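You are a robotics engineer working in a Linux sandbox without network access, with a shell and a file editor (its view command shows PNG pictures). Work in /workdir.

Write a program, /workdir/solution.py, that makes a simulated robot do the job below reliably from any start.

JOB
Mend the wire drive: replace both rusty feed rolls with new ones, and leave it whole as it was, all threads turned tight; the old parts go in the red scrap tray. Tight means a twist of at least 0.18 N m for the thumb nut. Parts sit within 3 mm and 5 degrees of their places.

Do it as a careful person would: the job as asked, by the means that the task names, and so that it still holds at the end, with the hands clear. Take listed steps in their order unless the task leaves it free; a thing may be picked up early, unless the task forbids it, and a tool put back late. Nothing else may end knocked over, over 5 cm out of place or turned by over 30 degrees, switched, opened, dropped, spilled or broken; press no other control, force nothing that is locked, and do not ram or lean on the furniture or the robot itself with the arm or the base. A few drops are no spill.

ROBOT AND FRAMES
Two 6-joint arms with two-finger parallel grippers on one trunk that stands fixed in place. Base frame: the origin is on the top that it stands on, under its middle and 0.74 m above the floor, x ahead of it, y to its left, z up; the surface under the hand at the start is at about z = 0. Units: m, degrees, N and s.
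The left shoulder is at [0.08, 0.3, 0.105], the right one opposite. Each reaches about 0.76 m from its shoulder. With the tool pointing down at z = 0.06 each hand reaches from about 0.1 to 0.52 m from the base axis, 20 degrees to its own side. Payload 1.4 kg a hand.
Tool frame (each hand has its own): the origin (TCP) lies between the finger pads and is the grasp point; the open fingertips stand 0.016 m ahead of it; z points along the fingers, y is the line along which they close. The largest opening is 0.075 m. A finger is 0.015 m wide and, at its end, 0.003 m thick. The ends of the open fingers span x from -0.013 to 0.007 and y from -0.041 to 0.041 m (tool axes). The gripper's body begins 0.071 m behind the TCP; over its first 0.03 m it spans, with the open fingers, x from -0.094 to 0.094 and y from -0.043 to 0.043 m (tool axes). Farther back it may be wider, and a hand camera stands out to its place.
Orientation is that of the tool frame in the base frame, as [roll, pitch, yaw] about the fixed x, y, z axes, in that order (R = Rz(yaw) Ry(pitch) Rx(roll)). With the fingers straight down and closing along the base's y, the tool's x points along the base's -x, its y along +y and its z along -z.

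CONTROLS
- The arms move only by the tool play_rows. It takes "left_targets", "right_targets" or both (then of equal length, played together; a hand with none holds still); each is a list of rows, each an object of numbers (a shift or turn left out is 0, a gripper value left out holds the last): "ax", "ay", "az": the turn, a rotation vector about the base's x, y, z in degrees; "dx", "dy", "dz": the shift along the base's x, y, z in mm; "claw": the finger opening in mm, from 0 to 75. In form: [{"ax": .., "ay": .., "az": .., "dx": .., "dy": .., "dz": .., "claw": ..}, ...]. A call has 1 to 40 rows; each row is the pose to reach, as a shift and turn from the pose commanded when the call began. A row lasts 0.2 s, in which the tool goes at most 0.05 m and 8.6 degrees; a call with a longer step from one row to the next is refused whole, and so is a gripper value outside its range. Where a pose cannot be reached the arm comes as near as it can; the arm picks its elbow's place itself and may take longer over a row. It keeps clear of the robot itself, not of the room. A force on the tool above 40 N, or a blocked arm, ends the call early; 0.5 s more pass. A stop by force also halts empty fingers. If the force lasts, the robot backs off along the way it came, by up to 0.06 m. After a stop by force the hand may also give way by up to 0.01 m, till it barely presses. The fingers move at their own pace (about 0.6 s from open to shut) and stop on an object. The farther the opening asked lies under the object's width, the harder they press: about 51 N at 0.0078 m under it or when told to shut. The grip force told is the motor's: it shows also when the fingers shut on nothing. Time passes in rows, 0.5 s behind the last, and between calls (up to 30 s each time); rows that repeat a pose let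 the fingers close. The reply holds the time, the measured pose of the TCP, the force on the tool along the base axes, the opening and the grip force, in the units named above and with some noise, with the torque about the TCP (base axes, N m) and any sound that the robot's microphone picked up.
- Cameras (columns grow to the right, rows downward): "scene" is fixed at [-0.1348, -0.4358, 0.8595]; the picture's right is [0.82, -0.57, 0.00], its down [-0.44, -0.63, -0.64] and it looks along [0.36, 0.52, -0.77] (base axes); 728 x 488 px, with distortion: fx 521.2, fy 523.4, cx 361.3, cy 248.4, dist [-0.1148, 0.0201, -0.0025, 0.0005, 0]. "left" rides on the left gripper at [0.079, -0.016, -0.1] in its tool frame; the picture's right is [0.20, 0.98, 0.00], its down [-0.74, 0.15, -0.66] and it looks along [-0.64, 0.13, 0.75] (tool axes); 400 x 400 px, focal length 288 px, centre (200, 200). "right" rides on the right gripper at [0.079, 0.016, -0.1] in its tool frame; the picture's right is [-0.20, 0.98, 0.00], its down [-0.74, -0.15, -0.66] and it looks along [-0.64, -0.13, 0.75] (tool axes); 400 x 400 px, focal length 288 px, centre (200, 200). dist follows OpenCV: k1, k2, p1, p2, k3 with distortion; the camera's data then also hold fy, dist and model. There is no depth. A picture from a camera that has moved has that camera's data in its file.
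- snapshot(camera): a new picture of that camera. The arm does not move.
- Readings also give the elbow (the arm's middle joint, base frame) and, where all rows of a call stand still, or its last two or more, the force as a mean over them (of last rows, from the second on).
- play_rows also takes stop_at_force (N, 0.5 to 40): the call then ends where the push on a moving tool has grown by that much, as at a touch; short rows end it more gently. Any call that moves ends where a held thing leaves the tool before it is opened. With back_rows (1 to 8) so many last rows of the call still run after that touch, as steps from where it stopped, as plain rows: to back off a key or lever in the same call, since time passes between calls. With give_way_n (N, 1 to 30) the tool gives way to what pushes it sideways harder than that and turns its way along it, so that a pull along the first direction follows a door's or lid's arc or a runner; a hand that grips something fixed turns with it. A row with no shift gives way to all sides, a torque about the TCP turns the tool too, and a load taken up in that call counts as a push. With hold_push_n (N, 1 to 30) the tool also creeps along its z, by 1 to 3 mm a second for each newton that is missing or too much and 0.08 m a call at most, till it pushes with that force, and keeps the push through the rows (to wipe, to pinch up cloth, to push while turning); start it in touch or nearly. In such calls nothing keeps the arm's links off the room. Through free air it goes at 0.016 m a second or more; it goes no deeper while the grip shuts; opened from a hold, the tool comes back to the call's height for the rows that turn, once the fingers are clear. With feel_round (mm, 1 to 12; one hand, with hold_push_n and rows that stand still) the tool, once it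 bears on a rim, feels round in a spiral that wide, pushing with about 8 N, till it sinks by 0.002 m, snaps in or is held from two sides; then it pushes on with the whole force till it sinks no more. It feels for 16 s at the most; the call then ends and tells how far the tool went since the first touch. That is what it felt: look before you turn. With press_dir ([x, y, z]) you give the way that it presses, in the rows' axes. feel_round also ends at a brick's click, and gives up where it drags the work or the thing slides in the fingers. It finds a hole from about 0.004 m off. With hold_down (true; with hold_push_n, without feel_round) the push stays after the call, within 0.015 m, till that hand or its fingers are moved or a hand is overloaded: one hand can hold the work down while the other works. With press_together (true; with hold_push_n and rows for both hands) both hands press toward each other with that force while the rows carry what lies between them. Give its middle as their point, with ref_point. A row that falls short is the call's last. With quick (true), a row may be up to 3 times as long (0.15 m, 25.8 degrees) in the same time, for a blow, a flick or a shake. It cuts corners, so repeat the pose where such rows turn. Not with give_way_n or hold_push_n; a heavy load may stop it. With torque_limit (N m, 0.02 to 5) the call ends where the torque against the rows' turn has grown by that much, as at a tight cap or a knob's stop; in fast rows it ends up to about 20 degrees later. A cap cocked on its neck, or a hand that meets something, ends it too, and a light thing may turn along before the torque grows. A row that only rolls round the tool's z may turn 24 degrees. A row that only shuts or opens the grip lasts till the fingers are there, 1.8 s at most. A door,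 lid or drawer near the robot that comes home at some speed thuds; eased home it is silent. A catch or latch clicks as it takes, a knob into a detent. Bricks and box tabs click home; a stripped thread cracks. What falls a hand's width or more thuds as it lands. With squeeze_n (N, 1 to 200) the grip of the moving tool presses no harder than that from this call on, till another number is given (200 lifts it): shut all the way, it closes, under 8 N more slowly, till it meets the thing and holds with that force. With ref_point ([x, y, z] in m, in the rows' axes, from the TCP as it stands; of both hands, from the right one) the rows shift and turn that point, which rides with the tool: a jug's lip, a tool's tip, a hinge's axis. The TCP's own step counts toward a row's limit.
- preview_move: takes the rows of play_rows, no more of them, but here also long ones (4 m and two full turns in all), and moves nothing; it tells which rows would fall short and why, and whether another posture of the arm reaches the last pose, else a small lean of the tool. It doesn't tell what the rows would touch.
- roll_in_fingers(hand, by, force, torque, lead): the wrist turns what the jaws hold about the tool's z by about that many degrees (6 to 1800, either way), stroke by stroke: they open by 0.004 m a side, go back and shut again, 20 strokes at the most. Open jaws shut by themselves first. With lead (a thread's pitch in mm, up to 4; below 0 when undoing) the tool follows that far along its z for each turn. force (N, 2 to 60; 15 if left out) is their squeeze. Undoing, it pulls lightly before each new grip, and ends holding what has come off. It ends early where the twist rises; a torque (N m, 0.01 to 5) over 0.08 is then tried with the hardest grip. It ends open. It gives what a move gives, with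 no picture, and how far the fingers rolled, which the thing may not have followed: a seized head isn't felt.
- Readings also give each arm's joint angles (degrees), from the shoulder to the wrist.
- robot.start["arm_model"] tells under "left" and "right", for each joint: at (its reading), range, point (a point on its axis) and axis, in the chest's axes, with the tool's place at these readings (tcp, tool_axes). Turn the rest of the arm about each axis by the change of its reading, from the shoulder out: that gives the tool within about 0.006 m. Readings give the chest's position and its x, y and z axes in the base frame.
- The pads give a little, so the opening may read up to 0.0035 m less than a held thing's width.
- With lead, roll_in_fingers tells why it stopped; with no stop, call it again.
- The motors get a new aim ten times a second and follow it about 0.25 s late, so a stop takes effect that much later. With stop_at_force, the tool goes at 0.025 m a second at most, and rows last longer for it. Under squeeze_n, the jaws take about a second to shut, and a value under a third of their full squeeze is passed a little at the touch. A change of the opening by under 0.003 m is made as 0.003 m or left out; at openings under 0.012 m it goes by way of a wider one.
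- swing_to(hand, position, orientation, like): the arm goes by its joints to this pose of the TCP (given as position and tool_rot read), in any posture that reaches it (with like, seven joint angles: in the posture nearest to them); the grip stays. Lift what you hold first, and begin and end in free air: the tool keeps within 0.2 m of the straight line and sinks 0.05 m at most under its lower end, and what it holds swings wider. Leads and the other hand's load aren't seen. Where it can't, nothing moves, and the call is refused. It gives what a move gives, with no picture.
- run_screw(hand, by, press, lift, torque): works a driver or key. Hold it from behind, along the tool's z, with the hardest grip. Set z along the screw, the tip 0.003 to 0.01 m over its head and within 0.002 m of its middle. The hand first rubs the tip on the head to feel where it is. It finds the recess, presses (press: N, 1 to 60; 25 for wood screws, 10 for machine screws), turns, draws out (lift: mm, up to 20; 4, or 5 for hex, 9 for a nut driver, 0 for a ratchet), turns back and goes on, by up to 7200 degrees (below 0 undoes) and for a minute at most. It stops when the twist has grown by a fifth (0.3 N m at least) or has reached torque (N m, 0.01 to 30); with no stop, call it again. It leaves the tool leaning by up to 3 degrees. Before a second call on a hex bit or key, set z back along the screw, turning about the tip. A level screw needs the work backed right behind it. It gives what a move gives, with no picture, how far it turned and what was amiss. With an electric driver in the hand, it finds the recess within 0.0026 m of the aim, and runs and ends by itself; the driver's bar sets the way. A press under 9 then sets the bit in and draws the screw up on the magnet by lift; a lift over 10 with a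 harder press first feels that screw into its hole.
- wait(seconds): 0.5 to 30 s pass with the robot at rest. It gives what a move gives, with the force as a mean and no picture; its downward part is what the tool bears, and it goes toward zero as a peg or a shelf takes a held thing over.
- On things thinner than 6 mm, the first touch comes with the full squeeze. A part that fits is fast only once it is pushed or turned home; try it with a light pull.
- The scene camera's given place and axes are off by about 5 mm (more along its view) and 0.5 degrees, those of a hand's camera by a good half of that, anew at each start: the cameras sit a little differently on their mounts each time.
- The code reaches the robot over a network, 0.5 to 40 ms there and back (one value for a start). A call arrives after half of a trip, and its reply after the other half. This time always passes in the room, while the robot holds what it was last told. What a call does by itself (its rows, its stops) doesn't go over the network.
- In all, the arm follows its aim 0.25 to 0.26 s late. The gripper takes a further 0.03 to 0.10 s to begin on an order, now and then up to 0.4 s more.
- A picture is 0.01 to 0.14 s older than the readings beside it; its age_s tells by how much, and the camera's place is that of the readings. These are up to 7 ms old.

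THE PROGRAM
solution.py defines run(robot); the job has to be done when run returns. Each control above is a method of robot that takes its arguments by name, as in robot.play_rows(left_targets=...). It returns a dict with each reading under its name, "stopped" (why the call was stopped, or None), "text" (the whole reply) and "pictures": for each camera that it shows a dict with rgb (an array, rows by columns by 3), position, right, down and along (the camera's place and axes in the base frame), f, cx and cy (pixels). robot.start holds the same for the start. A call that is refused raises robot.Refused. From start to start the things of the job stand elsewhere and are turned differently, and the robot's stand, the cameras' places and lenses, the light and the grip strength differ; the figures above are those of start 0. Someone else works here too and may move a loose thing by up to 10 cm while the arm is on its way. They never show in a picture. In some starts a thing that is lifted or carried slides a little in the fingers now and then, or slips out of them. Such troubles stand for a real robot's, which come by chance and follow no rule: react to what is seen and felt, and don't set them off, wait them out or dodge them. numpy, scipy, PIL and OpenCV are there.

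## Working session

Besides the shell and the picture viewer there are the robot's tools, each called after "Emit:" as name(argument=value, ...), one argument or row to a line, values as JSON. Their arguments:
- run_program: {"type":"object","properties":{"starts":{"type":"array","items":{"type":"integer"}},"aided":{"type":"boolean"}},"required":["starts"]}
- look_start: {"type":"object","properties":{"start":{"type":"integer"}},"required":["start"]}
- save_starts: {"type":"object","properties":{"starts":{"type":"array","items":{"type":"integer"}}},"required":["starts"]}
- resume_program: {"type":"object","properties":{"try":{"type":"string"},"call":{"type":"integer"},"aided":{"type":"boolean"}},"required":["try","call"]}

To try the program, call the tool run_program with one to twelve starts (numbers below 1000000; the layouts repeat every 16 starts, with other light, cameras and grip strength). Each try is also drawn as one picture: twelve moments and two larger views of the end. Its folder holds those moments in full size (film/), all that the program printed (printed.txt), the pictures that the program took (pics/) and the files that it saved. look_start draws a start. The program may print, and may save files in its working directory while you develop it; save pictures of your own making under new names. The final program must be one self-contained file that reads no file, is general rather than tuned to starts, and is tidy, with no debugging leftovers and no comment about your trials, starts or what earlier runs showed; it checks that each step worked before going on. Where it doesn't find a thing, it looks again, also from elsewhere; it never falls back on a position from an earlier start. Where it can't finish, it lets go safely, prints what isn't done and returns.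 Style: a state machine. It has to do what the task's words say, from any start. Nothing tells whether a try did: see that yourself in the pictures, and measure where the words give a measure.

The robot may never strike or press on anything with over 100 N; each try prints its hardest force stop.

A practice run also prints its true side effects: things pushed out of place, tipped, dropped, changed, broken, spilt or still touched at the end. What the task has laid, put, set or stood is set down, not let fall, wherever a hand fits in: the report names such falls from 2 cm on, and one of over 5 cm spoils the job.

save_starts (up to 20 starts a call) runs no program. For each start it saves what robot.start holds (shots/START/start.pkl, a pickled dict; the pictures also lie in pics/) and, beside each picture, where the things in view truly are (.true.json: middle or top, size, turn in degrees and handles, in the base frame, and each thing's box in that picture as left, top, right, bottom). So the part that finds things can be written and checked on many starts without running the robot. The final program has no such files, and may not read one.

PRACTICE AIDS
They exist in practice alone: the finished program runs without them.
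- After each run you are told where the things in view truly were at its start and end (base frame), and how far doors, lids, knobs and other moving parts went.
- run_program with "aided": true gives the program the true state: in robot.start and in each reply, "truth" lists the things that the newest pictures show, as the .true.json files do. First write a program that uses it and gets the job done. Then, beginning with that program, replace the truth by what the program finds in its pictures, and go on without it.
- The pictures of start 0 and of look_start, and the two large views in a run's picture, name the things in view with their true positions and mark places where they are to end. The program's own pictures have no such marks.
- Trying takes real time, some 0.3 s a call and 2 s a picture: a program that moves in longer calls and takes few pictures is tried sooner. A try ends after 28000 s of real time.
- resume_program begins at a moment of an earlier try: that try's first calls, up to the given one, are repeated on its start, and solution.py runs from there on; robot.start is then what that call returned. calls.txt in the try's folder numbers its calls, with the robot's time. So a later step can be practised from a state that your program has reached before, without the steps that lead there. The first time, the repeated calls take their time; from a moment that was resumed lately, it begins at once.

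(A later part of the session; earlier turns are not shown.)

View /workdir/dev/m.png

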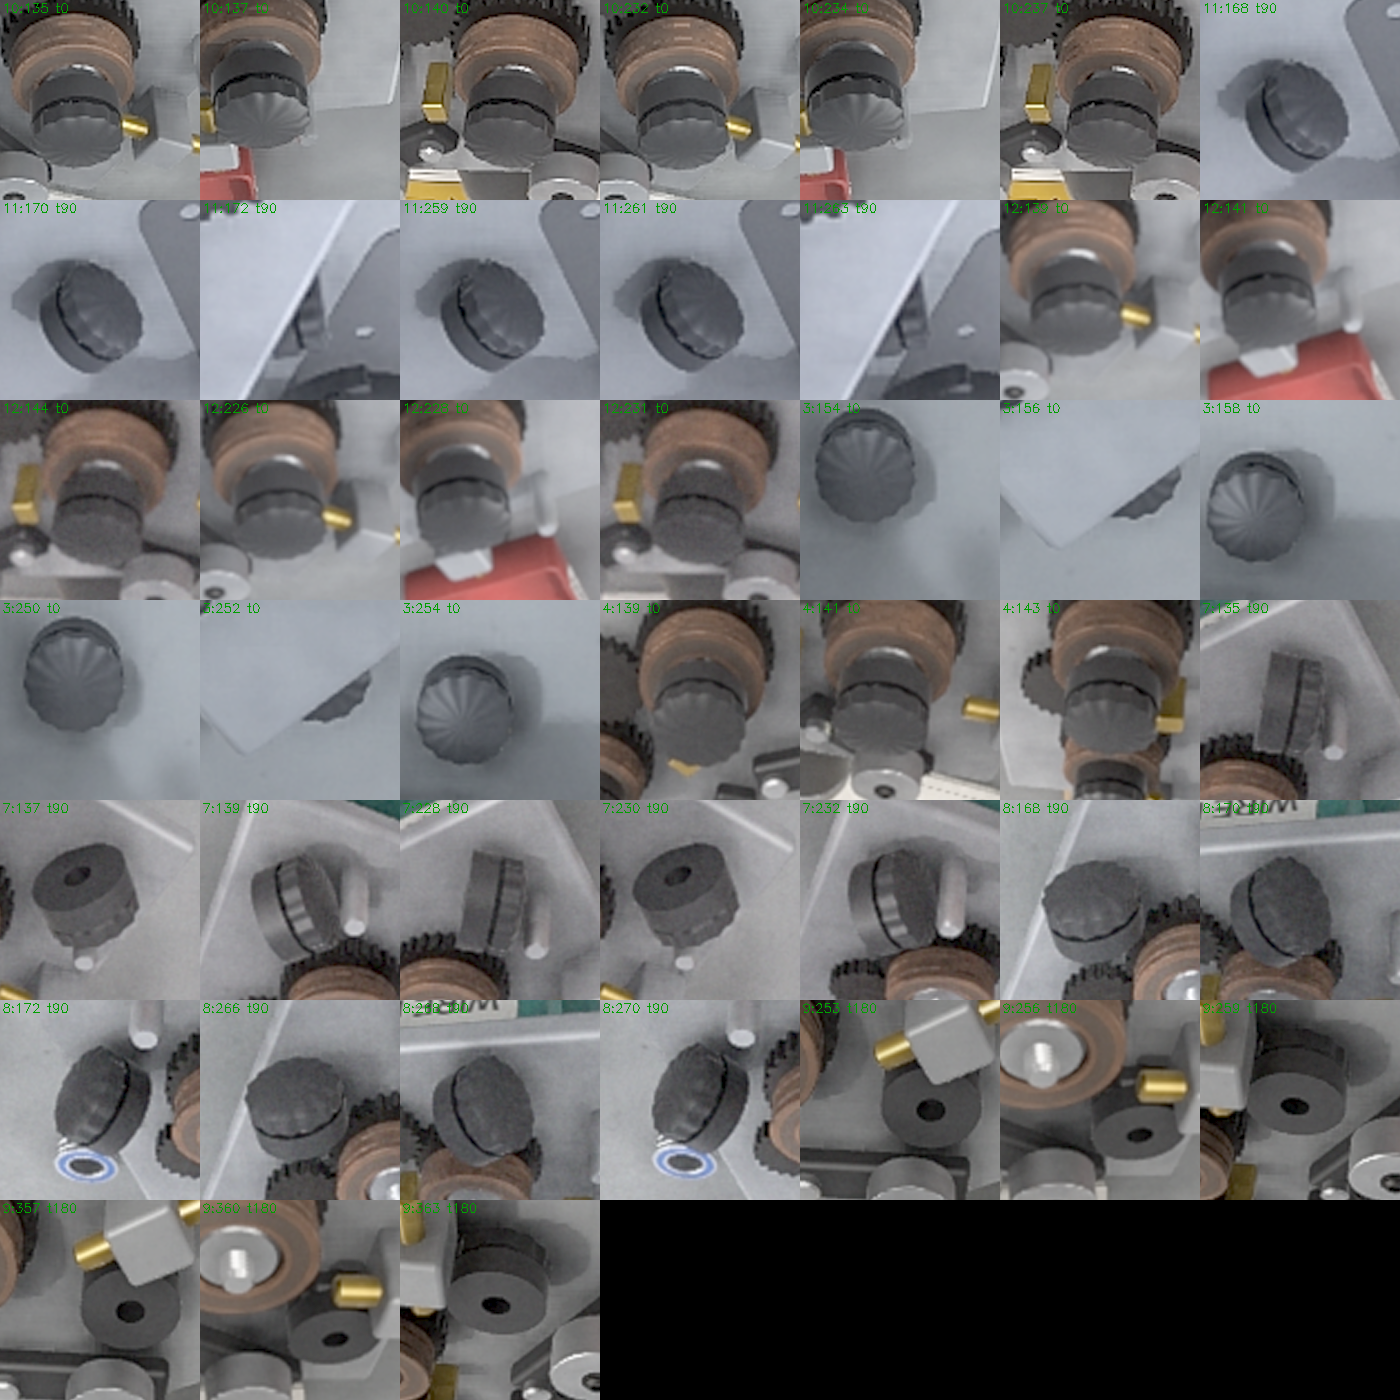

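```bash
cd /workdir && wc -l src/*.py dev/*.py && cat dev/mk.sh && cat src/00_head.py src/10_solids.py src/15_parts.py
```

```text
   104 src/00_head.py
   116 src/10_solids.py
    87 src/15_parts.py
   309 src/20_vision.py
    99 src/30_hand.py
   281 src/40_arm.py
    72 src/45_plan.py
   220 src/50_world.py
   310 src/55_hands.py
   202 src/58_fit.py
   201 src/60_job.py
    17 dev/a.py
    32 dev/b.py
    53 dev/ba.py
    46 dev/base.py
    12 dev/c.py
     9 dev/cam.py
    12 dev/chk.py
     4 dev/crop.py
    14 dev/d.py
    72 dev/dbg.py
    53 dev/dry.py
    23 dev/e1.py
    22 dev/e2.py
    16 dev/e3.py
    11 dev/e4.py
    17 dev/e5.py
    30 dev/e6.py
    13 dev/e7.py
    23 dev/e8.py
     4 dev/ed.py
    22 dev/f1.py
    73 dev/fing.py
    34 dev/kin.py
    21 dev/lib.py
    30 dev/model0.py
    13 dev/mont.py
     7 dev/off.py
    14 dev/ortho.py
   128 dev/p1.py
    50 dev/p2.py
    28 dev/pic.py
     3 dev/rows.py
    32 dev/shots.py
    11 dev/t1.py
    32 dev/t10.py
    22 dev/t11.py
    10 dev/t12.py
    18 dev/t13.py
     9 dev/t14.py
     9 dev/t15.py
     6 dev/t16.py
    42 dev/t17.py
     5 dev/t18.py
     7 dev/t19.py
    14 dev/t2.py
    10 dev/t20.py
    16 dev/t3.py
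    17 dev/t4.py
    22 dev/t5.py
    31 dev/t6.py
    26 dev/t7.py
    10 dev/t8.py
    19 dev/t9.py
    17 dev/tri.py
    41 dev/x1.py
    13 dev/x2.py
    25 dev/x3.py
    14 dev/x4.py
    50 dev/x5.py
  3435 total
#!/bin/bash
cd /workdir; cat src/[0-9]*.py dev/dbg.py ${1:+dev/$1.py} > solution.py; python3 -c "import ast;ast.parse(open('/workdir/solution.py').read())"
"""Replace the two feed rolls of the wire drive.

The program is a state machine (see Job at the end).  The hand cameras are the
measuring instruments: solid models of the drive and of its parts are fitted to
the edges in their pictures, which gives the true pose of the hand beside the
drive and of whatever the hand is about to take or already holds.
"""
import enum
import itertools
import re

import cv2
import numpy as np
from scipy import ndimage
from scipy.spatial.transform import Rotation

MM = 1e-3
UP = np.array([0.0, 0.0, 1.0])


# ---------------------------------------------------------------------------
# Poses (4 x 4 matrices)
# ---------------------------------------------------------------------------

def pose(position=(0, 0, 0), axes=None):
    T = np.eye(4)
    T[:3, 3] = position
    if axes is not None:
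        T[:3, :3] = axes
    return T


def inv(T):
    return pose(-T[:3, :3].T @ T[:3, 3], T[:3, :3].T)


def apply(T, points):
    return np.asarray(points) @ T[:3, :3].T + T[:3, 3]


def apply_all(poses, points):
    return points @ poses[:, :3, :3].transpose(0, 2, 1) + poses[:, None, :3, 3]


def turn(rotvec):
    return Rotation.from_rotvec(rotvec).as_matrix()


def turn_z(degrees):
    return turn(np.radians(degrees) * UP)


def rotvec(axes):
    return Rotation.from_matrix(axes).as_rotvec()


def small(v):
    """The pose of a shift v[:3] and a turn v[3:]."""
    return pose(v[:3], turn(v[3:]))


def unsmall(T):
    return np.r_[T[:3, 3], rotvec(T[:3, :3])]


def shifted(T, shift):
    return pose(T[:3, 3] + shift, T[:3, :3])


def turned_about(T, point, axes):
    return pose(point + axes @ (T[:3, 3] - point), axes @ T[:3, :3])


def unit(v):
    return v / np.maximum(np.linalg.norm(v, axis=-1, keepdims=True), 1e-12)


def turn_between(a, b):
    """The shortest turn that takes direction a to direction b."""
    axis = np.cross(a, b)
    return turn(unit(axis) * np.arctan2(np.linalg.norm(axis), a @ b))


def angle_between(a, b):
    return np.degrees(np.arctan2(np.linalg.norm(np.cross(a, b)), a @ b))


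def heading(v):
    return np.degrees(np.arctan2(v[1], v[0]))


def wrap(degrees, period=360.0):
    return (degrees + period / 2) % period - period / 2


def flat(v):
    return np.array([v[0], v[1], 0.0])


def gap(a, b):
    """The level distance between two points."""
    return float(np.hypot(a[0] - b[0], a[1] - b[1]))


# ---------------------------------------------------------------------------
# Solid models
# ---------------------------------------------------------------------------

GREY, BLACK, YELLOW, RUST, BLUE, GREEN, RED, STEEL, WOOD = range(9)
# Look of each material beside the grey bench: log brightness, redness, yellowness.
LOOKS = np.array([[0.0, 0.0, 0.0], [-1.2, 0.0, 0.0], [-0.05, 0.27, 1.3], [-0.6, 0.29, 0.31], [-0.1, -0.4, -0.65],
                  [-0.9, -0.56, -0.21], [-0.35, 0.92, 0.52], [0.1, 0.0, 0.0], [0.1, 0.23, 0.44]])
# Of the coloured materials: the least chroma, and how far the hue may stray (degrees).
TINTS = {YELLOW: (0.58, 10), RUST: (0.23, 9), BLUE: (0.25, 18), GREEN: (0.25, 16), RED: (0.6, 10), WOOD: (0.29, 7)}
ALONG_X = turn([0, np.pi / 2, 0])
ALONG_Y = turn([np.pi / 2, 0, 0])


class Solid:
    """A box, or a tube about its own z.  Sizes are half sizes; of a tube: radius, bore, length."""

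    def __init__(self, is_box, frame, size, material, weight):
        self.is_box, self.frame, self.size = is_box, frame, np.asarray(size, float)
        self.material, self.weight = material, weight

    def moved(self, T, weight=1.0):
        return Solid(self.is_box, T @ self.frame, self.size, self.material, self.weight * weight)

    def hit(self, origin, rays):
        """How far each ray goes till it meets the solid (inf if it misses), and the face met."""
        o = (origin - self.frame[:3, 3]) @ self.frame[:3, :3]
        d = rays @ self.frame[:3, :3]
        d = np.where(np.abs(d) < 1e-9, 1e-9, d)
        slab_in = (-np.sign(d) * self.size - o) / d
        slab_out = (np.sign(d) * self.size - o) / d
        if self.is_box:
            near = slab_in.max(1)
            return np.where((near < slab_out.min(1)) & (near > 0), near, np.inf), slab_in.argmax(1)
        a, b, c = d[:, 0] ** 2 + d[:, 1] ** 2, d[:, :2] @ o[:2], o[:2] @ o[:2]
        root = b * b - a * (c - self.size[0] ** 2)
        half = np.sqrt(np.maximum(root, 0))
        near = np.maximum((-b - half) / a, slab_in[:, 2])
        far = np.minimum((-b + half) / a, slab_out[:, 2])
        face = np.where(near > slab_in[:, 2], 0, 2)
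        if self.size[1] > 0:
            in_bore = a * near ** 2 + 2 * b * near + c < self.size[1] ** 2
            wall = (-b + np.sqrt(np.maximum(b * b - a * (c - self.size[1] ** 2), 0))) / a
            near, face = np.where(in_bore, wall, near), np.where(in_bore, 1, face)
        return np.where((root > 0) & (near < far) & (near > 0), near, np.inf), face

    def distance(self, points):
        """How far points lie from the solid, or from the room under it."""
        points = np.maximum(points, [-np.inf, -np.inf, self.frame[2, 3]])
        p = np.abs((points - self.frame[:3, 3]) @ self.frame[:3, :3])
        if self.is_box:
            out = p - self.size
        else:
            out = np.stack([np.hypot(p[..., 0], p[..., 1]), p[..., 2]], -1) - self.size[::2]
        return np.linalg.norm(np.maximum(out, 0), axis=-1) + np.minimum(out.max(-1), 0)

    def outline(self, eye, step):
        """Points along the edges and contours, their tangents, and which edge each lies on."""
        lines, circles = [], []
        if self.is_box:
            for i in range(3):
                for s, t in ((1, 1), (1, -1), (-1, 1), (-1, -1)):
                    middle = np.roll([0.0, s, t], i) * self.size
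                    lines.append((middle, np.eye(3)[i], self.size[i]))
        else:
            radius, bore, length = self.size
            circles = [(r, z) for r in (radius, bore) if r > 0 for z in (length, -length)]
            o = (eye - self.frame[:3, 3]) @ self.frame[:3, :3]
            if np.hypot(o[0], o[1]) > radius:
                spread = np.arccos(radius / np.hypot(o[0], o[1]))
                for a in np.arctan2(o[1], o[0]) + np.array([spread, -spread]):
                    lines.append((radius * np.array([np.cos(a), np.sin(a), 0]), UP, length))
        points, tangents = [np.zeros((0, 3))], [np.zeros((0, 3))]
        for middle, along, length in lines:
            n = int(2 * length / step)
            points.append(middle + np.outer((np.arange(n) - (n - 1) / 2) * step, along))
            tangents.append(np.tile(along, (n, 1)))
        for r, z in circles:
            a = np.linspace(0, 2 * np.pi, max(10, int(2 * np.pi * r / step)), endpoint=False)
            points.append(np.c_[r * np.cos(a), r * np.sin(a), np.full(len(a), z)])
            tangents.append(np.c_[-np.sin(a), np.cos(a), np.zeros(len(a))])
        edge = np.concatenate([np.full(len(p), i) for i, p in enumerate(points)])
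        return apply(self.frame, np.vstack(points)), np.vstack(tangents) @ self.frame[:3, :3].T, edge


def box(x, y, size_x, size_y, z0, z1, material, weight=1.0, yaw=0.0):
    frame = pose(np.array([x, y, (z0 + z1) / 2]) * MM, turn_z(yaw))
    return Solid(True, frame, np.array([size_x, size_y, z1 - z0]) * MM / 2, material, weight)


def disc(x, y, radius, z0, z1, material, weight=1.0, bore=0.0):
    frame = pose(np.array([x, y, (z0 + z1) / 2]) * MM)
    return Solid(False, frame, np.array([radius, bore, (z1 - z0) / 2]) * MM, material, weight)


def rod(middle, axes, radius, length, material, weight=1.0):
    return Solid(False, pose(np.array(middle) * MM, axes), np.array([radius, 0, length / 2]) * MM,
                 material, weight)


def placed(solids, T, weight=1.0):
    """The solids at pose T; with weight 0 they only hide what lies behind them."""
    return [s.moved(T, weight) for s in solids]


def cast(solids, origin, rays):
    """For each ray the depth, the index of the solid met (-1 for none) and its face."""
    depth = np.full(len(rays), np.inf)
    index, face = np.full(len(rays), -1), np.zeros(len(rays), int)
    for i, solid in enumerate(solids):
        d, f = solid.hit(origin, rays)
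        nearer = d < depth
        depth[nearer], index[nearer], face[nearer] = d[nearer], i, f[nearer]
    return depth, index, face


# ---------------------------------------------------------------------------
# The parts (mm).  The drive's frame lies on the bench under the middle of the
# guard, with x toward the motor.  A loose part's frame lies in its underside.
# ---------------------------------------------------------------------------

SHAFT_X, SHAFT_Y = 16.0, 33.0
GUARD_SEAT, ROLL_SEAT, NUT_SEAT = 78.0, 90.0, 102.0
HUB_TOP, STUD_TOP, PIN_TOP, PIN_Y = 100.0, 109.0, 102.0, 78.0


def drive_body():
    solids = [box(37.4, 0, 149.3, 189.7, 68.8, 76.2, STEEL, 0.5),
              box(36.1, 0, 9.3, 7.4, 78, 97, YELLOW),
              disc(-3.2, 0, 16.2, 78, 86.1, BLACK, 0.5),
              box(34.7, 0, 114.6, 149.4, 0, 0.1, GREEN, 0.3),
              box(32, 0, 104.6, 104.6, 0, 68.8, GREEN, 0),
              rod((125, 0, 35), ALONG_X, 28, 110, BLACK, 0)]
    for s in (1, -1):
        x, y = SHAFT_X, s * SHAFT_Y
        solids += [disc(0, s * 78.4, 3.9, 78, 101, STEEL, 0.3),
                   box(36.2, s * 83.2, 17.1, 17.5, 78, 102.4, STEEL, 0.3),
                   rod((36.2, s * 83.3, 93.6), ALONG_Y, 3.6, 40.6, YELLOW),
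                   disc(x, y, 22.9, 78, 89, BLACK, 0.5),
                   disc(x, y, 15, 89, 89.6, STEEL),
                   disc(x, y, 10.8, 89.6, 99.6, STEEL, 0.5),
                   disc(x, y, 3.2, 99.6, 108, STEEL, 0.3),
                   box(84.2, s * 32.9, 62.5, 16, 79.7, 88, BLACK, yaw=s * 60),
                   disc(72.2, s * 12.1, 4.8, 88, 92.7, STEEL),
                   disc(90.2, s * 43.3, 14.9, 88.6, 101.8, STEEL),
                   disc(90.2, s * 43.3, 4.8, 101.8, 102.7, BLACK)]
    return solids


def guard_body():
    solids = [box(0, 0, 72.2, 176.5, 46.2, 46.5, YELLOW), box(0, 0, 14.5, 49, 46.5, 64.7, YELLOW, 0.3)]
    return solids + [disc(0, s * PIN_Y, 7.5, 0, 46.2, YELLOW) for s in (1, -1)]


def tray_body():
    walls = [box(s * 53.5, 0, 3, 150, 0, 30, RED) for s in (1, -1)]
    return walls + [box(0, s * 73.5, 110, 3, 0, 30, RED) for s in (1, -1)] + [box(0, 0, 104, 144, 0, 4, RED, 0.01)]


def on_shafts(height):
    return [pose(np.array([SHAFT_X, s * SHAFT_Y, height]) * MM) for s in (1, -1)]


class Kind:
    """A kind of thing: its solids, its seats on the drive, and how it is gripped.

    top is the height of its coloured face, entry the height over its seat at
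    which it meets its pin, tips_at that of the fingertips over its underside.
    """

    def __init__(self, name, solids, colour, top, seats=(), entry=0.0, width=0.0, tips_at=0.0,
                 yaws=range(0, 360, 10), leans=(-25, -15, 0, 10, 20, 30, 40)):
        self.name, self.solids, self.colour, self.seats = name, solids, colour, seats
        self.top, self.entry, self.width, self.tips_at = top * MM, entry * MM, width * MM, tips_at * MM
        self.yaws, self.leans = yaws, leans
        self.opening = self.width + 14 * MM
        self.hull = np.vstack([s.outline(np.zeros(3), 0.012)[0] for s in solids if s.material != BLUE])
        top = self.hull[self.hull[:, 2] > self.top - 0.5 * MM]
        self.outline = np.vstack([top[::2] * [1, 1, 0], top[::4] * [0.5, 0.5, 0], np.zeros(3)])
        self.radius = np.linalg.norm(self.hull[:, :2], axis=1).max()


DRIVE = drive_body()
GUARD = Kind("guard", guard_body(), YELLOW, 46.5, [pose(GUARD_SEAT * MM * UP)], PIN_TOP - GUARD_SEAT,
             width=50, tips_at=50, yaws=(0,), leans=(20, 30))
OLD_ROLL = Kind("rusty roll", [disc(0, 0, 20, 0, 12, RUST, bore=11.2)], RUST, 12,
                on_shafts(ROLL_SEAT), HUB_TOP - ROLL_SEAT, width=40, tips_at=2.5)
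NEW_ROLL = Kind("new roll", [disc(0, 0, 20, 0, 12, STEEL, 0.5, bore=11.2), disc(0, 0, 18, 11.9, 12.05, BLUE, bore=13)],
                BLUE, 12, on_shafts(ROLL_SEAT), HUB_TOP - ROLL_SEAT, width=40, tips_at=2.5)
NUT = Kind("thumb nut", [disc(0, 0, 14.4, 0, 14.4, BLACK)], BLACK, 14.4,
           on_shafts(NUT_SEAT), STUD_TOP - NUT_SEAT, width=29, tips_at=3.5)
TRAY = Kind("scrap tray", tray_body(), RED, 18)
BOARD = Kind("peg board", [box(0, 0, 70, 150, 0, 12, WOOD)] + [disc(0, s * 37, 8, 12, 20, WOOD, 0.01) for s in (1, -1)],
             WOOD, 12)
MAST = [disc(0, 0, 48, 0, 100, BLACK), box(-90, 0, 200, 60, 0, 600, BLACK)]
BENCH = box(300, 0, 2000, 2000, -200, 0, GREY)


def on_bench(point):
    """Whether a point lies on the part of the bench where the hands can work."""
    return -0.02 < point[0] < 0.58 and abs(point[1]) < 0.65
```

```bash
cd /workdir && cat src/20_vision.py src/30_hand.py
```

```text
# ---------------------------------------------------------------------------
# Pictures, and fitting solids to them
# ---------------------------------------------------------------------------

class Picture:
    """A camera picture.  Its colours are reckoned against the grey of the bench."""

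    def __init__(self, data):
        self.rgb = np.asarray(data["rgb"], np.float32)
        self.size = self.rgb.shape[1::-1]
        self.focal = np.array([data["f"], data.get("fy", data["f"])], float)
        self.centre = np.array([data["cx"], data["cy"]], float) - 0.5
        self.dist = np.asarray(data.get("dist", np.zeros(5)), float)
        self.given = pose(data["position"], np.c_[data["right"], data["down"], data["along"]])
        self.free = np.ones(self.rgb.shape[:2], bool)
        self.balance()

    def balance(self):
        logs = np.log(cv2.GaussianBlur(self.rgb, (0, 0), 0.8) + 8)
        tint = np.dstack([logs[..., 0] - logs[..., 1], logs[..., :2].mean(2) - logs[..., 2]])
        bright = logs.mean(2)
        greyish = self.free & (np.abs(tint).max(2) < 0.3) & (bright > np.log(60))
        if greyish.sum() < 500:
            grey = np.full(3, np.log(125.0))
        else:
            grey = np.median(logs[greyish], axis=0)
        self.look = self.channels(logs - grey)
        self.shade = self.channels(cv2.GaussianBlur(self.rgb, (0, 0), 0.6) / np.exp(grey))
        self.odds_cache = {}

    @staticmethod
    def channels(c):
        return np.stack([c.mean(-1), c[..., 0] - c[..., 1], c[..., :2].mean(-1) - c[..., 2]],
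                        -1).astype(np.float32)

    def project(self, points):
        """Pixels of points that are given in the camera's frame."""
        xy = points[..., :2] / np.maximum(points[..., 2:], 1e-3)
        if self.dist.any():
            k1, k2, p1, p2, k3 = self.dist
            x, y = xy[..., 0], xy[..., 1]
            r2 = np.minimum(x * x + y * y, 2.0)
            k = 1 + r2 * (k1 + r2 * (k2 + r2 * k3))
            xy = np.stack([x * k + 2 * p1 * x * y + p2 * (r2 + 2 * x * x),
                           y * k + p1 * (r2 + 2 * y * y) + 2 * p2 * x * y], -1)
        return xy * self.focal + self.centre

    def rays(self, pixels):
        xy = (np.asarray(pixels, float).reshape(-1, 2) - self.centre) / self.focal
        if self.dist.any():
            xy = cv2.undistortPoints(xy[:, None], np.eye(3), self.dist)[:, 0]
        return np.c_[xy, np.ones(len(xy))]

    def read(self, image, pixels, outside=0.0):
        at = np.asarray(pixels, np.float32).reshape(-1, np.shape(pixels)[-2], 2)
        values = cv2.remap(image, at, None, cv2.INTER_LINEAR, borderValue=(outside,) * 4)
        return values.reshape(np.shape(pixels)[:-1] + image.shape[2:])

    def shows(self, pixels):
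        return self.read(self.free.astype(np.float32), pixels) > 0.99

    def share(self, material):
        """For each pixel, how surely it has that material's colour (0 to 1)."""
        bright, red, yellow = np.moveaxis(self.look, -1, 0)
        chroma = np.hypot(red, yellow)

        def over(value, limit, soft):
            return 0.5 + 0.5 * np.tanh((value - limit) / soft)

        if material in TINTS:
            least, stray = TINTS[material]
            off_hue = np.abs(wrap(np.degrees(np.arctan2(yellow, red)) - heading(LOOKS[material, 1:])))
            return over(chroma, least, least / 4) * over(-off_hue, -stray, stray / 3)
        if material == BLACK:
            return over(-bright, 0.55, 0.2) * over(-chroma, -0.22, 0.08)
        return over(bright, -0.55, 0.2) * over(-chroma, -0.25, 0.08)

    def odds(self, material, blur):
        """A blurred map of how much each pixel speaks for the material."""
        material = GREY if material == STEEL else material
        if (material, blur) not in self.odds_cache:
            share = self.share(material)
            usual = np.clip(share[self.free].mean(), 0.1, 0.7)
            odds = np.where(self.free, share - usual, 0).astype(np.float32)
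            self.odds_cache[material, blur] = cv2.GaussianBlur(odds, (0, 0), blur)
        return self.odds_cache[material, blur]


def twist_map(T):
    """Carries a small motion from a frame into the frame in which that frame has pose T."""
    A = np.zeros((6, 6))
    A[:3, :3] = A[3:, 3:] = T[:3, :3]
    A[:3, 3:] = np.cross(T[:3, 3], T[:3, :3].T).T
    return A


def spread(shift_mm, turn_degrees, at=None):
    """The covariance of a pose, from its deviations along and about the axes of the frame at."""
    sigma = np.r_[np.ones(3) * shift_mm * MM, np.ones(3) * np.radians(turn_degrees)]
    A = np.eye(6) if at is None else twist_map(at)
    return A @ np.diag(sigma ** 2) @ A.T


def colour_probes(picture, solids, T, hiding):
    """For each material: points of the model that should show it (weight > 0) or not (< 0)."""
    own = placed(solids, T)
    corners = np.vstack([s.outline(np.zeros(3), 0.01)[0] for s in own])
    pixels = picture.project(corners[corners[:, 2] > 0.02])
    if not len(pixels):
        return []
    margin = 0.15 * np.ptp(np.clip(pixels, 0, picture.size), axis=0).max() + 2
    low = np.maximum(pixels.min(0) - margin, -60)
    high = np.minimum(pixels.max(0) + margin, np.array(picture.size) + 60)
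    if (high - low < 4).any():
        return []
    step = np.sqrt(np.prod(high - low) / 5000)
    grid = np.stack(np.meshgrid(*(np.arange(a, b, step) for a, b in zip(low, high))), -1)
    rays = picture.rays(grid)
    depth, index, _ = cast(own + list(hiding), np.zeros(3), rays)
    inside = (index >= 0) & (index < len(own))
    if not inside.any():
        return []
    distance, nearest = ndimage.distance_transform_edt(~inside.reshape(grid.shape[:2]), return_indices=True)
    depth = depth.reshape(grid.shape[:2])[tuple(nearest)].ravel()
    around = np.flatnonzero((index < 0) & (distance.ravel() * step < margin))
    random = np.random.default_rng(0)
    probes = []
    for material in {s.material for s in solids if s.weight > 0}:
        on = np.flatnonzero(np.isin(index, [i for i, s in enumerate(solids) if s.material == material]))
        if len(on) < 4:
            continue
        groups = [(on, 1.0)] + ([(around, -0.7)] if material != STEEL and len(around) else [])
        for group, sign in groups:
            group = random.permutation(group)[:150]
            probes.append((material, apply(inv(T), rays[group] * depth[group, None]), sign * np.sqrt(len(on))))
    return probes


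def search_pose(picture, solids, T, cov, hiding, seed):
    """A coarse pose in the camera's frame: the one near T whose surfaces meet the right colours."""
    random = np.random.default_rng(seed)
    root = np.linalg.cholesky(cov)
    mean, scatter = np.zeros(6), 1.2 * np.eye(6)
    for blurs in ((6, 5, 4), (3, 2, 1.5, 1.5)):
        probes = colour_probes(picture, solids, T @ small(root @ mean), hiding)
        for blur in blurs if probes else ():
            draws = mean + random.standard_normal((700, 6)) @ scatter.T
            motions = draws @ root.T
            axes, origins = T[:3, :3] @ turn(motions[:, 3:]), apply(T, motions[:, :3])
            score = np.zeros(len(draws))
            for material, points, weight in probes:
                pixels = picture.project(points @ axes.transpose(0, 2, 1) + origins[:, None])
                score += weight * picture.read(picture.odds(material, blur), pixels).mean(1)
            score = score / sum(abs(p[2]) for p in probes) - 0.001 * (draws ** 2).sum(1)
            best = draws[np.argsort(-score)[:35]]
            mean = best.mean(0)
            scatter = np.linalg.cholesky(1.5 * np.cov(best.T) + 0.1 * scatter @ scatter.T)
    return T @ small(root @ mean)


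class Edges:
    """Model points on visible edges, each with the places across it where the picture has one."""

    def __init__(self, picture, points, normals, change, weight, reach):
        self.points, self.normals, self.weight = points, normals, weight
        self.alike = ~change.any(1)
        self.pixels = picture.project(points)
        self.offsets = np.arange(-reach - 1.0, reach + 1.01, 0.5)
        line = self.pixels[:, None] + self.offsets[:, None] * normals[:, None]
        sideways = normals[:, None, ::-1] * [1, -1]
        profile = sum(picture.read(picture.shade, line + k * sideways) for k in (-1, 0, 1)) / 3
        slope = profile[:, 4:] - profile[:, :-4]
        known = np.abs(change).sum(1) > 0
        strength = np.where(known[:, None], np.einsum("nsc,nc->ns", slope, unit(change)),
                            np.abs(slope[..., 0]))
        shown = picture.shows(line)
        strength = np.where(shown[:, 4:] & shown[:, :-4], strength, np.nan)
        before, at, after = strength[:, :-2], strength[:, 1:-1], strength[:, 2:]
        peak = (at > before) & (at >= after) & (at > 0.04)
        between = np.where(peak, 0.5 * (before - after) / np.where(peak, before - 2 * at + after, 1), 0)
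        self.found = self.offsets[3:-3] + 0.5 * between
        usual = np.where(known, np.clip(0.25 * np.linalg.norm(change, axis=1), 0.08, 0.2), 0.1)
        self.vote = np.where(peak, at ** 2 / (at ** 2 + usual[:, None] ** 2), 0)
        self.vote *= np.where(peak, at / np.where(peak, at, 1e-6).max(1, keepdims=True), 0) ** 0.5

    def match(self, picture, points, sigma):
        """How far the found edges lie from the points (pixels), and how surely they are theirs."""
        moved = ((picture.project(points) - self.pixels) * self.normals).sum(1)
        miss = self.found - moved[:, None]
        vote = self.vote * np.exp(-0.5 * (miss / sigma) ** 2)
        total = vote.sum(1)
        return (vote * miss).sum(1) / np.maximum(total, 1e-9), total / (total + 0.15)

    def slopes(self, picture, points):
        """How each point moves across its edge with a small motion in the camera's frame."""
        n = self.normals * picture.focal / points[:, 2:]
        along = np.c_[n, -(n * points[:, :2]).sum(1) / points[:, 2]]
        return np.c_[along, np.cross(points, along)]


def shade_of(look):
    bright, red, yellow = np.moveaxis(look, -1, 0)
    green = bright - (red - yellow + red / 2) / 3
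    logs = np.stack([green + red, green, green + red / 2 - yellow], -1)
    return Picture.channels(np.exp(logs)) * [0.7, 1, 1]


def find_edges(picture, solids, hiding, reach):
    """The visible edges of solids that are given in the camera's frame."""
    scene = list(solids) + list(hiding)
    parts = []
    for i, solid in enumerate(solids):
        if solid.weight > 0:
            step = 4.0 * max(solid.frame[2, 3], 0.08) / picture.focal[0]
            points, tangents, edge = solid.outline(np.zeros(3), step)
            parts.append((points, tangents, np.full(len(points), i), edge))
    points, tangents, owner, edge = (np.concatenate(p) for p in zip(*parts))
    pixels = picture.project(points)
    along = picture.project(points + 1e-4 * tangents) - pixels
    lengthwise = np.linalg.norm(along, axis=1) * points[:, 2] / (1e-4 * picture.focal[0])
    normals = unit(along)[:, ::-1] * [1, -1]
    keep = np.flatnonzero((points[:, 2] > 0.03) & picture.shows(pixels) & (lengthwise > 0.2))
    points, owner, pixels, normals = points[keep], owner[keep], pixels[keep], normals[keep]
    if len(points) < 8:
        return None
    materials = np.array([s.material for s in scene] + [GREY])
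    weights = np.array([s.weight for s in scene] + [1.0])
    sides = [cast(scene, np.zeros(3), picture.rays(pixels + k * normals)) for k in (-1.3, 1.3)]
    (_, first, first_face), (_, second, second_face) = sides
    in_view = cast(scene, np.zeros(3), points / points[:, 2:])[0] > points[:, 2] - 0.6 * MM
    visible = (in_view & ((first == owner) | (second == owner))
               & ((first != second) | (first_face != second_face)))
    change = shade_of(LOOKS[materials[second]]) - shade_of(LOOKS[materials[first]])
    change[np.linalg.norm(change, axis=1) < 0.15] = 0
    change[np.isin(materials[first], list(TINTS)) & np.isin(materials[second], list(TINTS))] *= [0, 0.5, 0.5]
    alike = ~change.any(1)
    weight = weights[owner] * np.where(alike, 0.4, 1.0)
    use = visible & ~(alike & (materials[owner] == BLACK))
    if use.sum() < 8:
        return None
    edges = Edges(picture, points[use], normals[use], change[use], weight[use], reach)
    edges.owner = owner[use]
    return edges


class Fit:
    """A pose in the camera's frame, with what the picture tells of it (info) and how well it agrees."""

    def __init__(self, T, info=None, agreement=0.0, count=0):
        self.T, self.agreement, self.count = T, agreement, count
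        self.info = np.zeros((6, 6)) if info is None else info


def settle(picture, edges, T, guess, cov, sigmas):
    """Moves T till the model's edges lie on the picture's; cov is that of the guess, in its frame."""
    prior = np.linalg.inv(cov)
    own = apply(inv(T), edges.points)
    for sigma in sigmas:
        points = apply(T, own)
        miss, sure = edges.match(picture, points, sigma)
        J = edges.slopes(picture, points) @ twist_map(T)
        weighted = J * (sure * edges.weight)[:, None] / (1.0 + 0.5 * sigma) ** 2
        info = weighted.T @ J
        step = np.linalg.solve(info + prior, weighted.T @ miss - prior @ unsmall(inv(guess) @ T))
        T = T @ small(step)
    sure = edges.match(picture, apply(T, own), 1.0)[1]
    told = edges.weight * ~edges.alike
    return Fit(T, info, float(sure @ told / max(told.sum(), 1e-9)), float(sure @ told))


def fit_pose(picture, solids, guess, cov, hiding=(), searches=1):
    """Fits the solids to the picture.  guess is their pose in the camera's frame."""
    fits = []
    for attempt in range(searches + 1):
        fit = Fit(search_pose(picture, solids, guess, cov, hiding, attempt) if attempt else guess)
        for reach, sigmas in ((10, (5, 4, 3, 2.5)), (6, (2.5, 2, 1.5, 1.2)), (4, (1.2, 1, 0.8, 0.8))):
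            edges = find_edges(picture, placed(solids, fit.T), hiding, reach)
            if edges is None:
                fit = Fit(fit.T)
                break
            fit = settle(picture, edges, fit.T, guess, cov, sigmas)
        fits.append(fit)
        if attempt and max(f.agreement for f in fits) > 0.72:
            break
    return max(fits, key=lambda f: f.agreement * np.sqrt(f.count))


def patches(picture, camera, kind, height):
    """Patches of the kind's colour and about its size, as poses on a level plane, the largest first."""
    shown = (picture.share(kind.colour) > 0.5) & picture.free
    labels, count = ndimage.label(ndimage.binary_dilation(shown, iterations=2))
    longest = np.ptp(kind.hull[:, :2], axis=0).max()
    found = []
    for label, window in enumerate(ndimage.find_objects(labels), 1):
        rows, columns = np.nonzero((labels[window] == label) & shown[window])
        if len(rows) < 10:
            continue
        rays = picture.rays(np.c_[columns + window[1].start, rows + window[0].start]) @ camera[:3, :3].T
        if (unit(rays)[:, 2] > -0.15).any():
            continue
        depth = (height - camera[2, 3]) / rays[:, 2]
        points = camera[:3, 3] + rays * depth[:, None]
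        area = np.sum((depth / picture.focal[0]) ** 2 / -rays[:, 2])
        middle, sides, angle = cv2.minAreaRect(points[:, :2].astype(np.float32))
        if 0.45 * longest < max(sides) < 1.25 * longest + 0.02 and area > 0.05 * longest ** 2 and on_bench(middle):
            found.append((area, pose([*middle, height - kind.top], turn_z(angle + 90 * (sides[0] > sides[1])))))
    return [T for _, T in sorted(found, key=lambda f: -f[0])]


# ---------------------------------------------------------------------------
# The gripper, as its own camera sees it
# ---------------------------------------------------------------------------

# Outline of a finger in the tool frame (mm; y from the finger's inner face outward).
FINGER = np.array([[-46.94, 2.01, -32.0], [-17.94, 0.19, 1.15], [-4.6, 0.0, 14.95],
                   [6.06, 1.78, 19.64], [6.01, 7.71, -12.46], [6.48, 17.9, -38.0]])
FINGER_SAMPLES = (20, 5, 2, 9, 14)
FINGER_SHADOW = np.array([[-60.0, 1.0, -47.0], [-17.9, 0.2, 1.2], [-4.6, 0.0, 15.0], [5.0, 1.8, 17.0],
                          [6.0, 7.7, -12.5], [7.0, 33.0, -60.0], [-60.0, 33.0, -71.0]])
BODY_EDGE = np.array([[-20.0, 150.0, -51.0], [-20.0, -150.0, -51.0]])


def nominal_mount(side):
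    """The hand camera's pose in the tool frame, as drawn."""
    s = 1 if side == "left" else -1
    axes = [[s * 0.203, -0.7385, -0.643], [0.9792, s * 0.153, s * 0.1333], [0.0, -0.6567, 0.7542]]
    return pose([0.0787, -s * 0.0164, -0.1003], Rotation.from_matrix(axes).as_matrix())


def finger_points(outline, sign, opening):
    return outline * [1, sign, 1] * MM + [0, sign * opening / 2, 0]


def measure_mount(picture, side, opening):
    """The camera's true pose in the tool frame, from the outlines of the open fingers."""
    points, tangents = [], []
    for sign in (1, -1):
        corners = finger_points(FINGER, sign, opening)
        for a, b, n in zip(corners, corners[1:], FINGER_SAMPLES):
            points.append(a + np.outer((np.arange(n) + 0.8) / (n + 0.6), b - a))
            tangents.append(np.tile(unit(b - a) * sign, (n, 1)))
    points, tangents = np.vstack(points), np.vstack(tangents)
    guess, cov = inv(nominal_mount(side)), spread(2.5, 0.4, nominal_mount(side))
    fit = Fit(guess)
    for reach, sigmas in ((24, (12, 10, 8, 6, 5, 4)), (10, (4, 3, 3, 2)), (6, (1.5, 1, 1))):
        seen = apply(fit.T, points)
        along = picture.project(seen + 1e-4 * tangents @ fit.T[:3, :3].T) - picture.project(seen)
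        edges = Edges(picture, seen, unit(along)[:, ::-1] * [1, -1], np.tile([0.5, 0, 0], (len(seen), 1)),
                      np.ones(len(seen)), reach)
        fit = settle(picture, edges, fit.T, guess, cov, sigmas)
    return inv(fit.T), fit.agreement


def mask_gripper(picture, mount, opening):
    """Takes the pixels that show the gripper itself out of the picture."""
    covered = np.zeros(picture.free.shape, np.uint8)

    def pixels(points):
        return picture.project(apply(inv(mount), points))

    shapes = [pixels(finger_points(FINGER_SHADOW, sign, opening)) for sign in (1, -1)]
    edge = pixels(BODY_EDGE * MM)
    shapes.append(np.vstack([edge, edge[::-1] + [0, 400]]))
    for shape in shapes:
        cv2.fillPoly(covered, [np.round(shape).astype(np.int32)], 1)
    picture.free = cv2.dilate(covered, np.ones((7, 7), np.uint8)) == 0
    picture.balance()


# The finger's sections (mm): z, least x, thickness.
FINGER_SECTIONS = ((16, -4, 3), (8, -12, 4), (0, -19, 5), (-12, -30, 8), (-25, -41, 13), (-38, -56, 20),
                   (-46, -68, 31), (-52, -92, 32), (-64, -92, 32))
PINCH = np.array([0.0, 0.0, 10.0]) * MM
TIP_CORNERS = np.array([[5.0, 0.0, 16.0], [-4.0, 0.0, 16.0]]) * MM


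def hand_hull(mount, opening):
    """Points all over the hand, in the tool frame."""
    half = opening / MM / 2
    points = [(x, s * y, z) for z, least, thickness in FINGER_SECTIONS for s in (1, -1)
              for x in np.linspace(least, 5.5, 2 + int(-least / 22)) for y in (half, half + thickness)]
    points += [(x, y, z) for x in (-92, -44, 5) for y in (-47, 0, 47) for z in (-56, -75)]
    points += [(-44 + 45 * np.cos(a), 35 * np.sin(a), z) for a in np.arange(8) * np.pi / 4 for z in (-100, -140, -180)]
    camera = mount[:3, 3] / MM + [6, 0, -8]
    points += [camera + [x, y, z] for x in (-17, 17) for y in (-15, 15) for z in (-17, 17)]
    points += [camera * [k, k, 1] for k in (0.2, 0.45, 0.7)]
    return np.array(points, float) * MM


def downward(yaw, lean=0.0):
    """Tool axes with the fingers down, pointing by lean toward the heading yaw, away from the camera."""
    return turn_z(yaw) @ turn([0, -np.radians(lean), 0]) @ np.diag([-1.0, 1.0, -1.0])


def touch(point, yaw, lean):
    """The tool's pose with the lowest corner of its fingertips on a point."""
    axes = downward(yaw, lean)
    corners = TIP_CORNERS @ axes.T
    return pose(point - (corners[corners[:, 2].argmin()] if lean else corners.mean(0)), axes)


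def grasp(kind, yaw, lean):
    """The tool's pose in the frame of a thing that it grips."""
    axes = downward(yaw, lean)
    height = kind.tips_at - ((TIP_CORNERS - PINCH) @ axes.T)[:, 2].min()
    return pose(height * UP - axes @ PINCH, axes)
```

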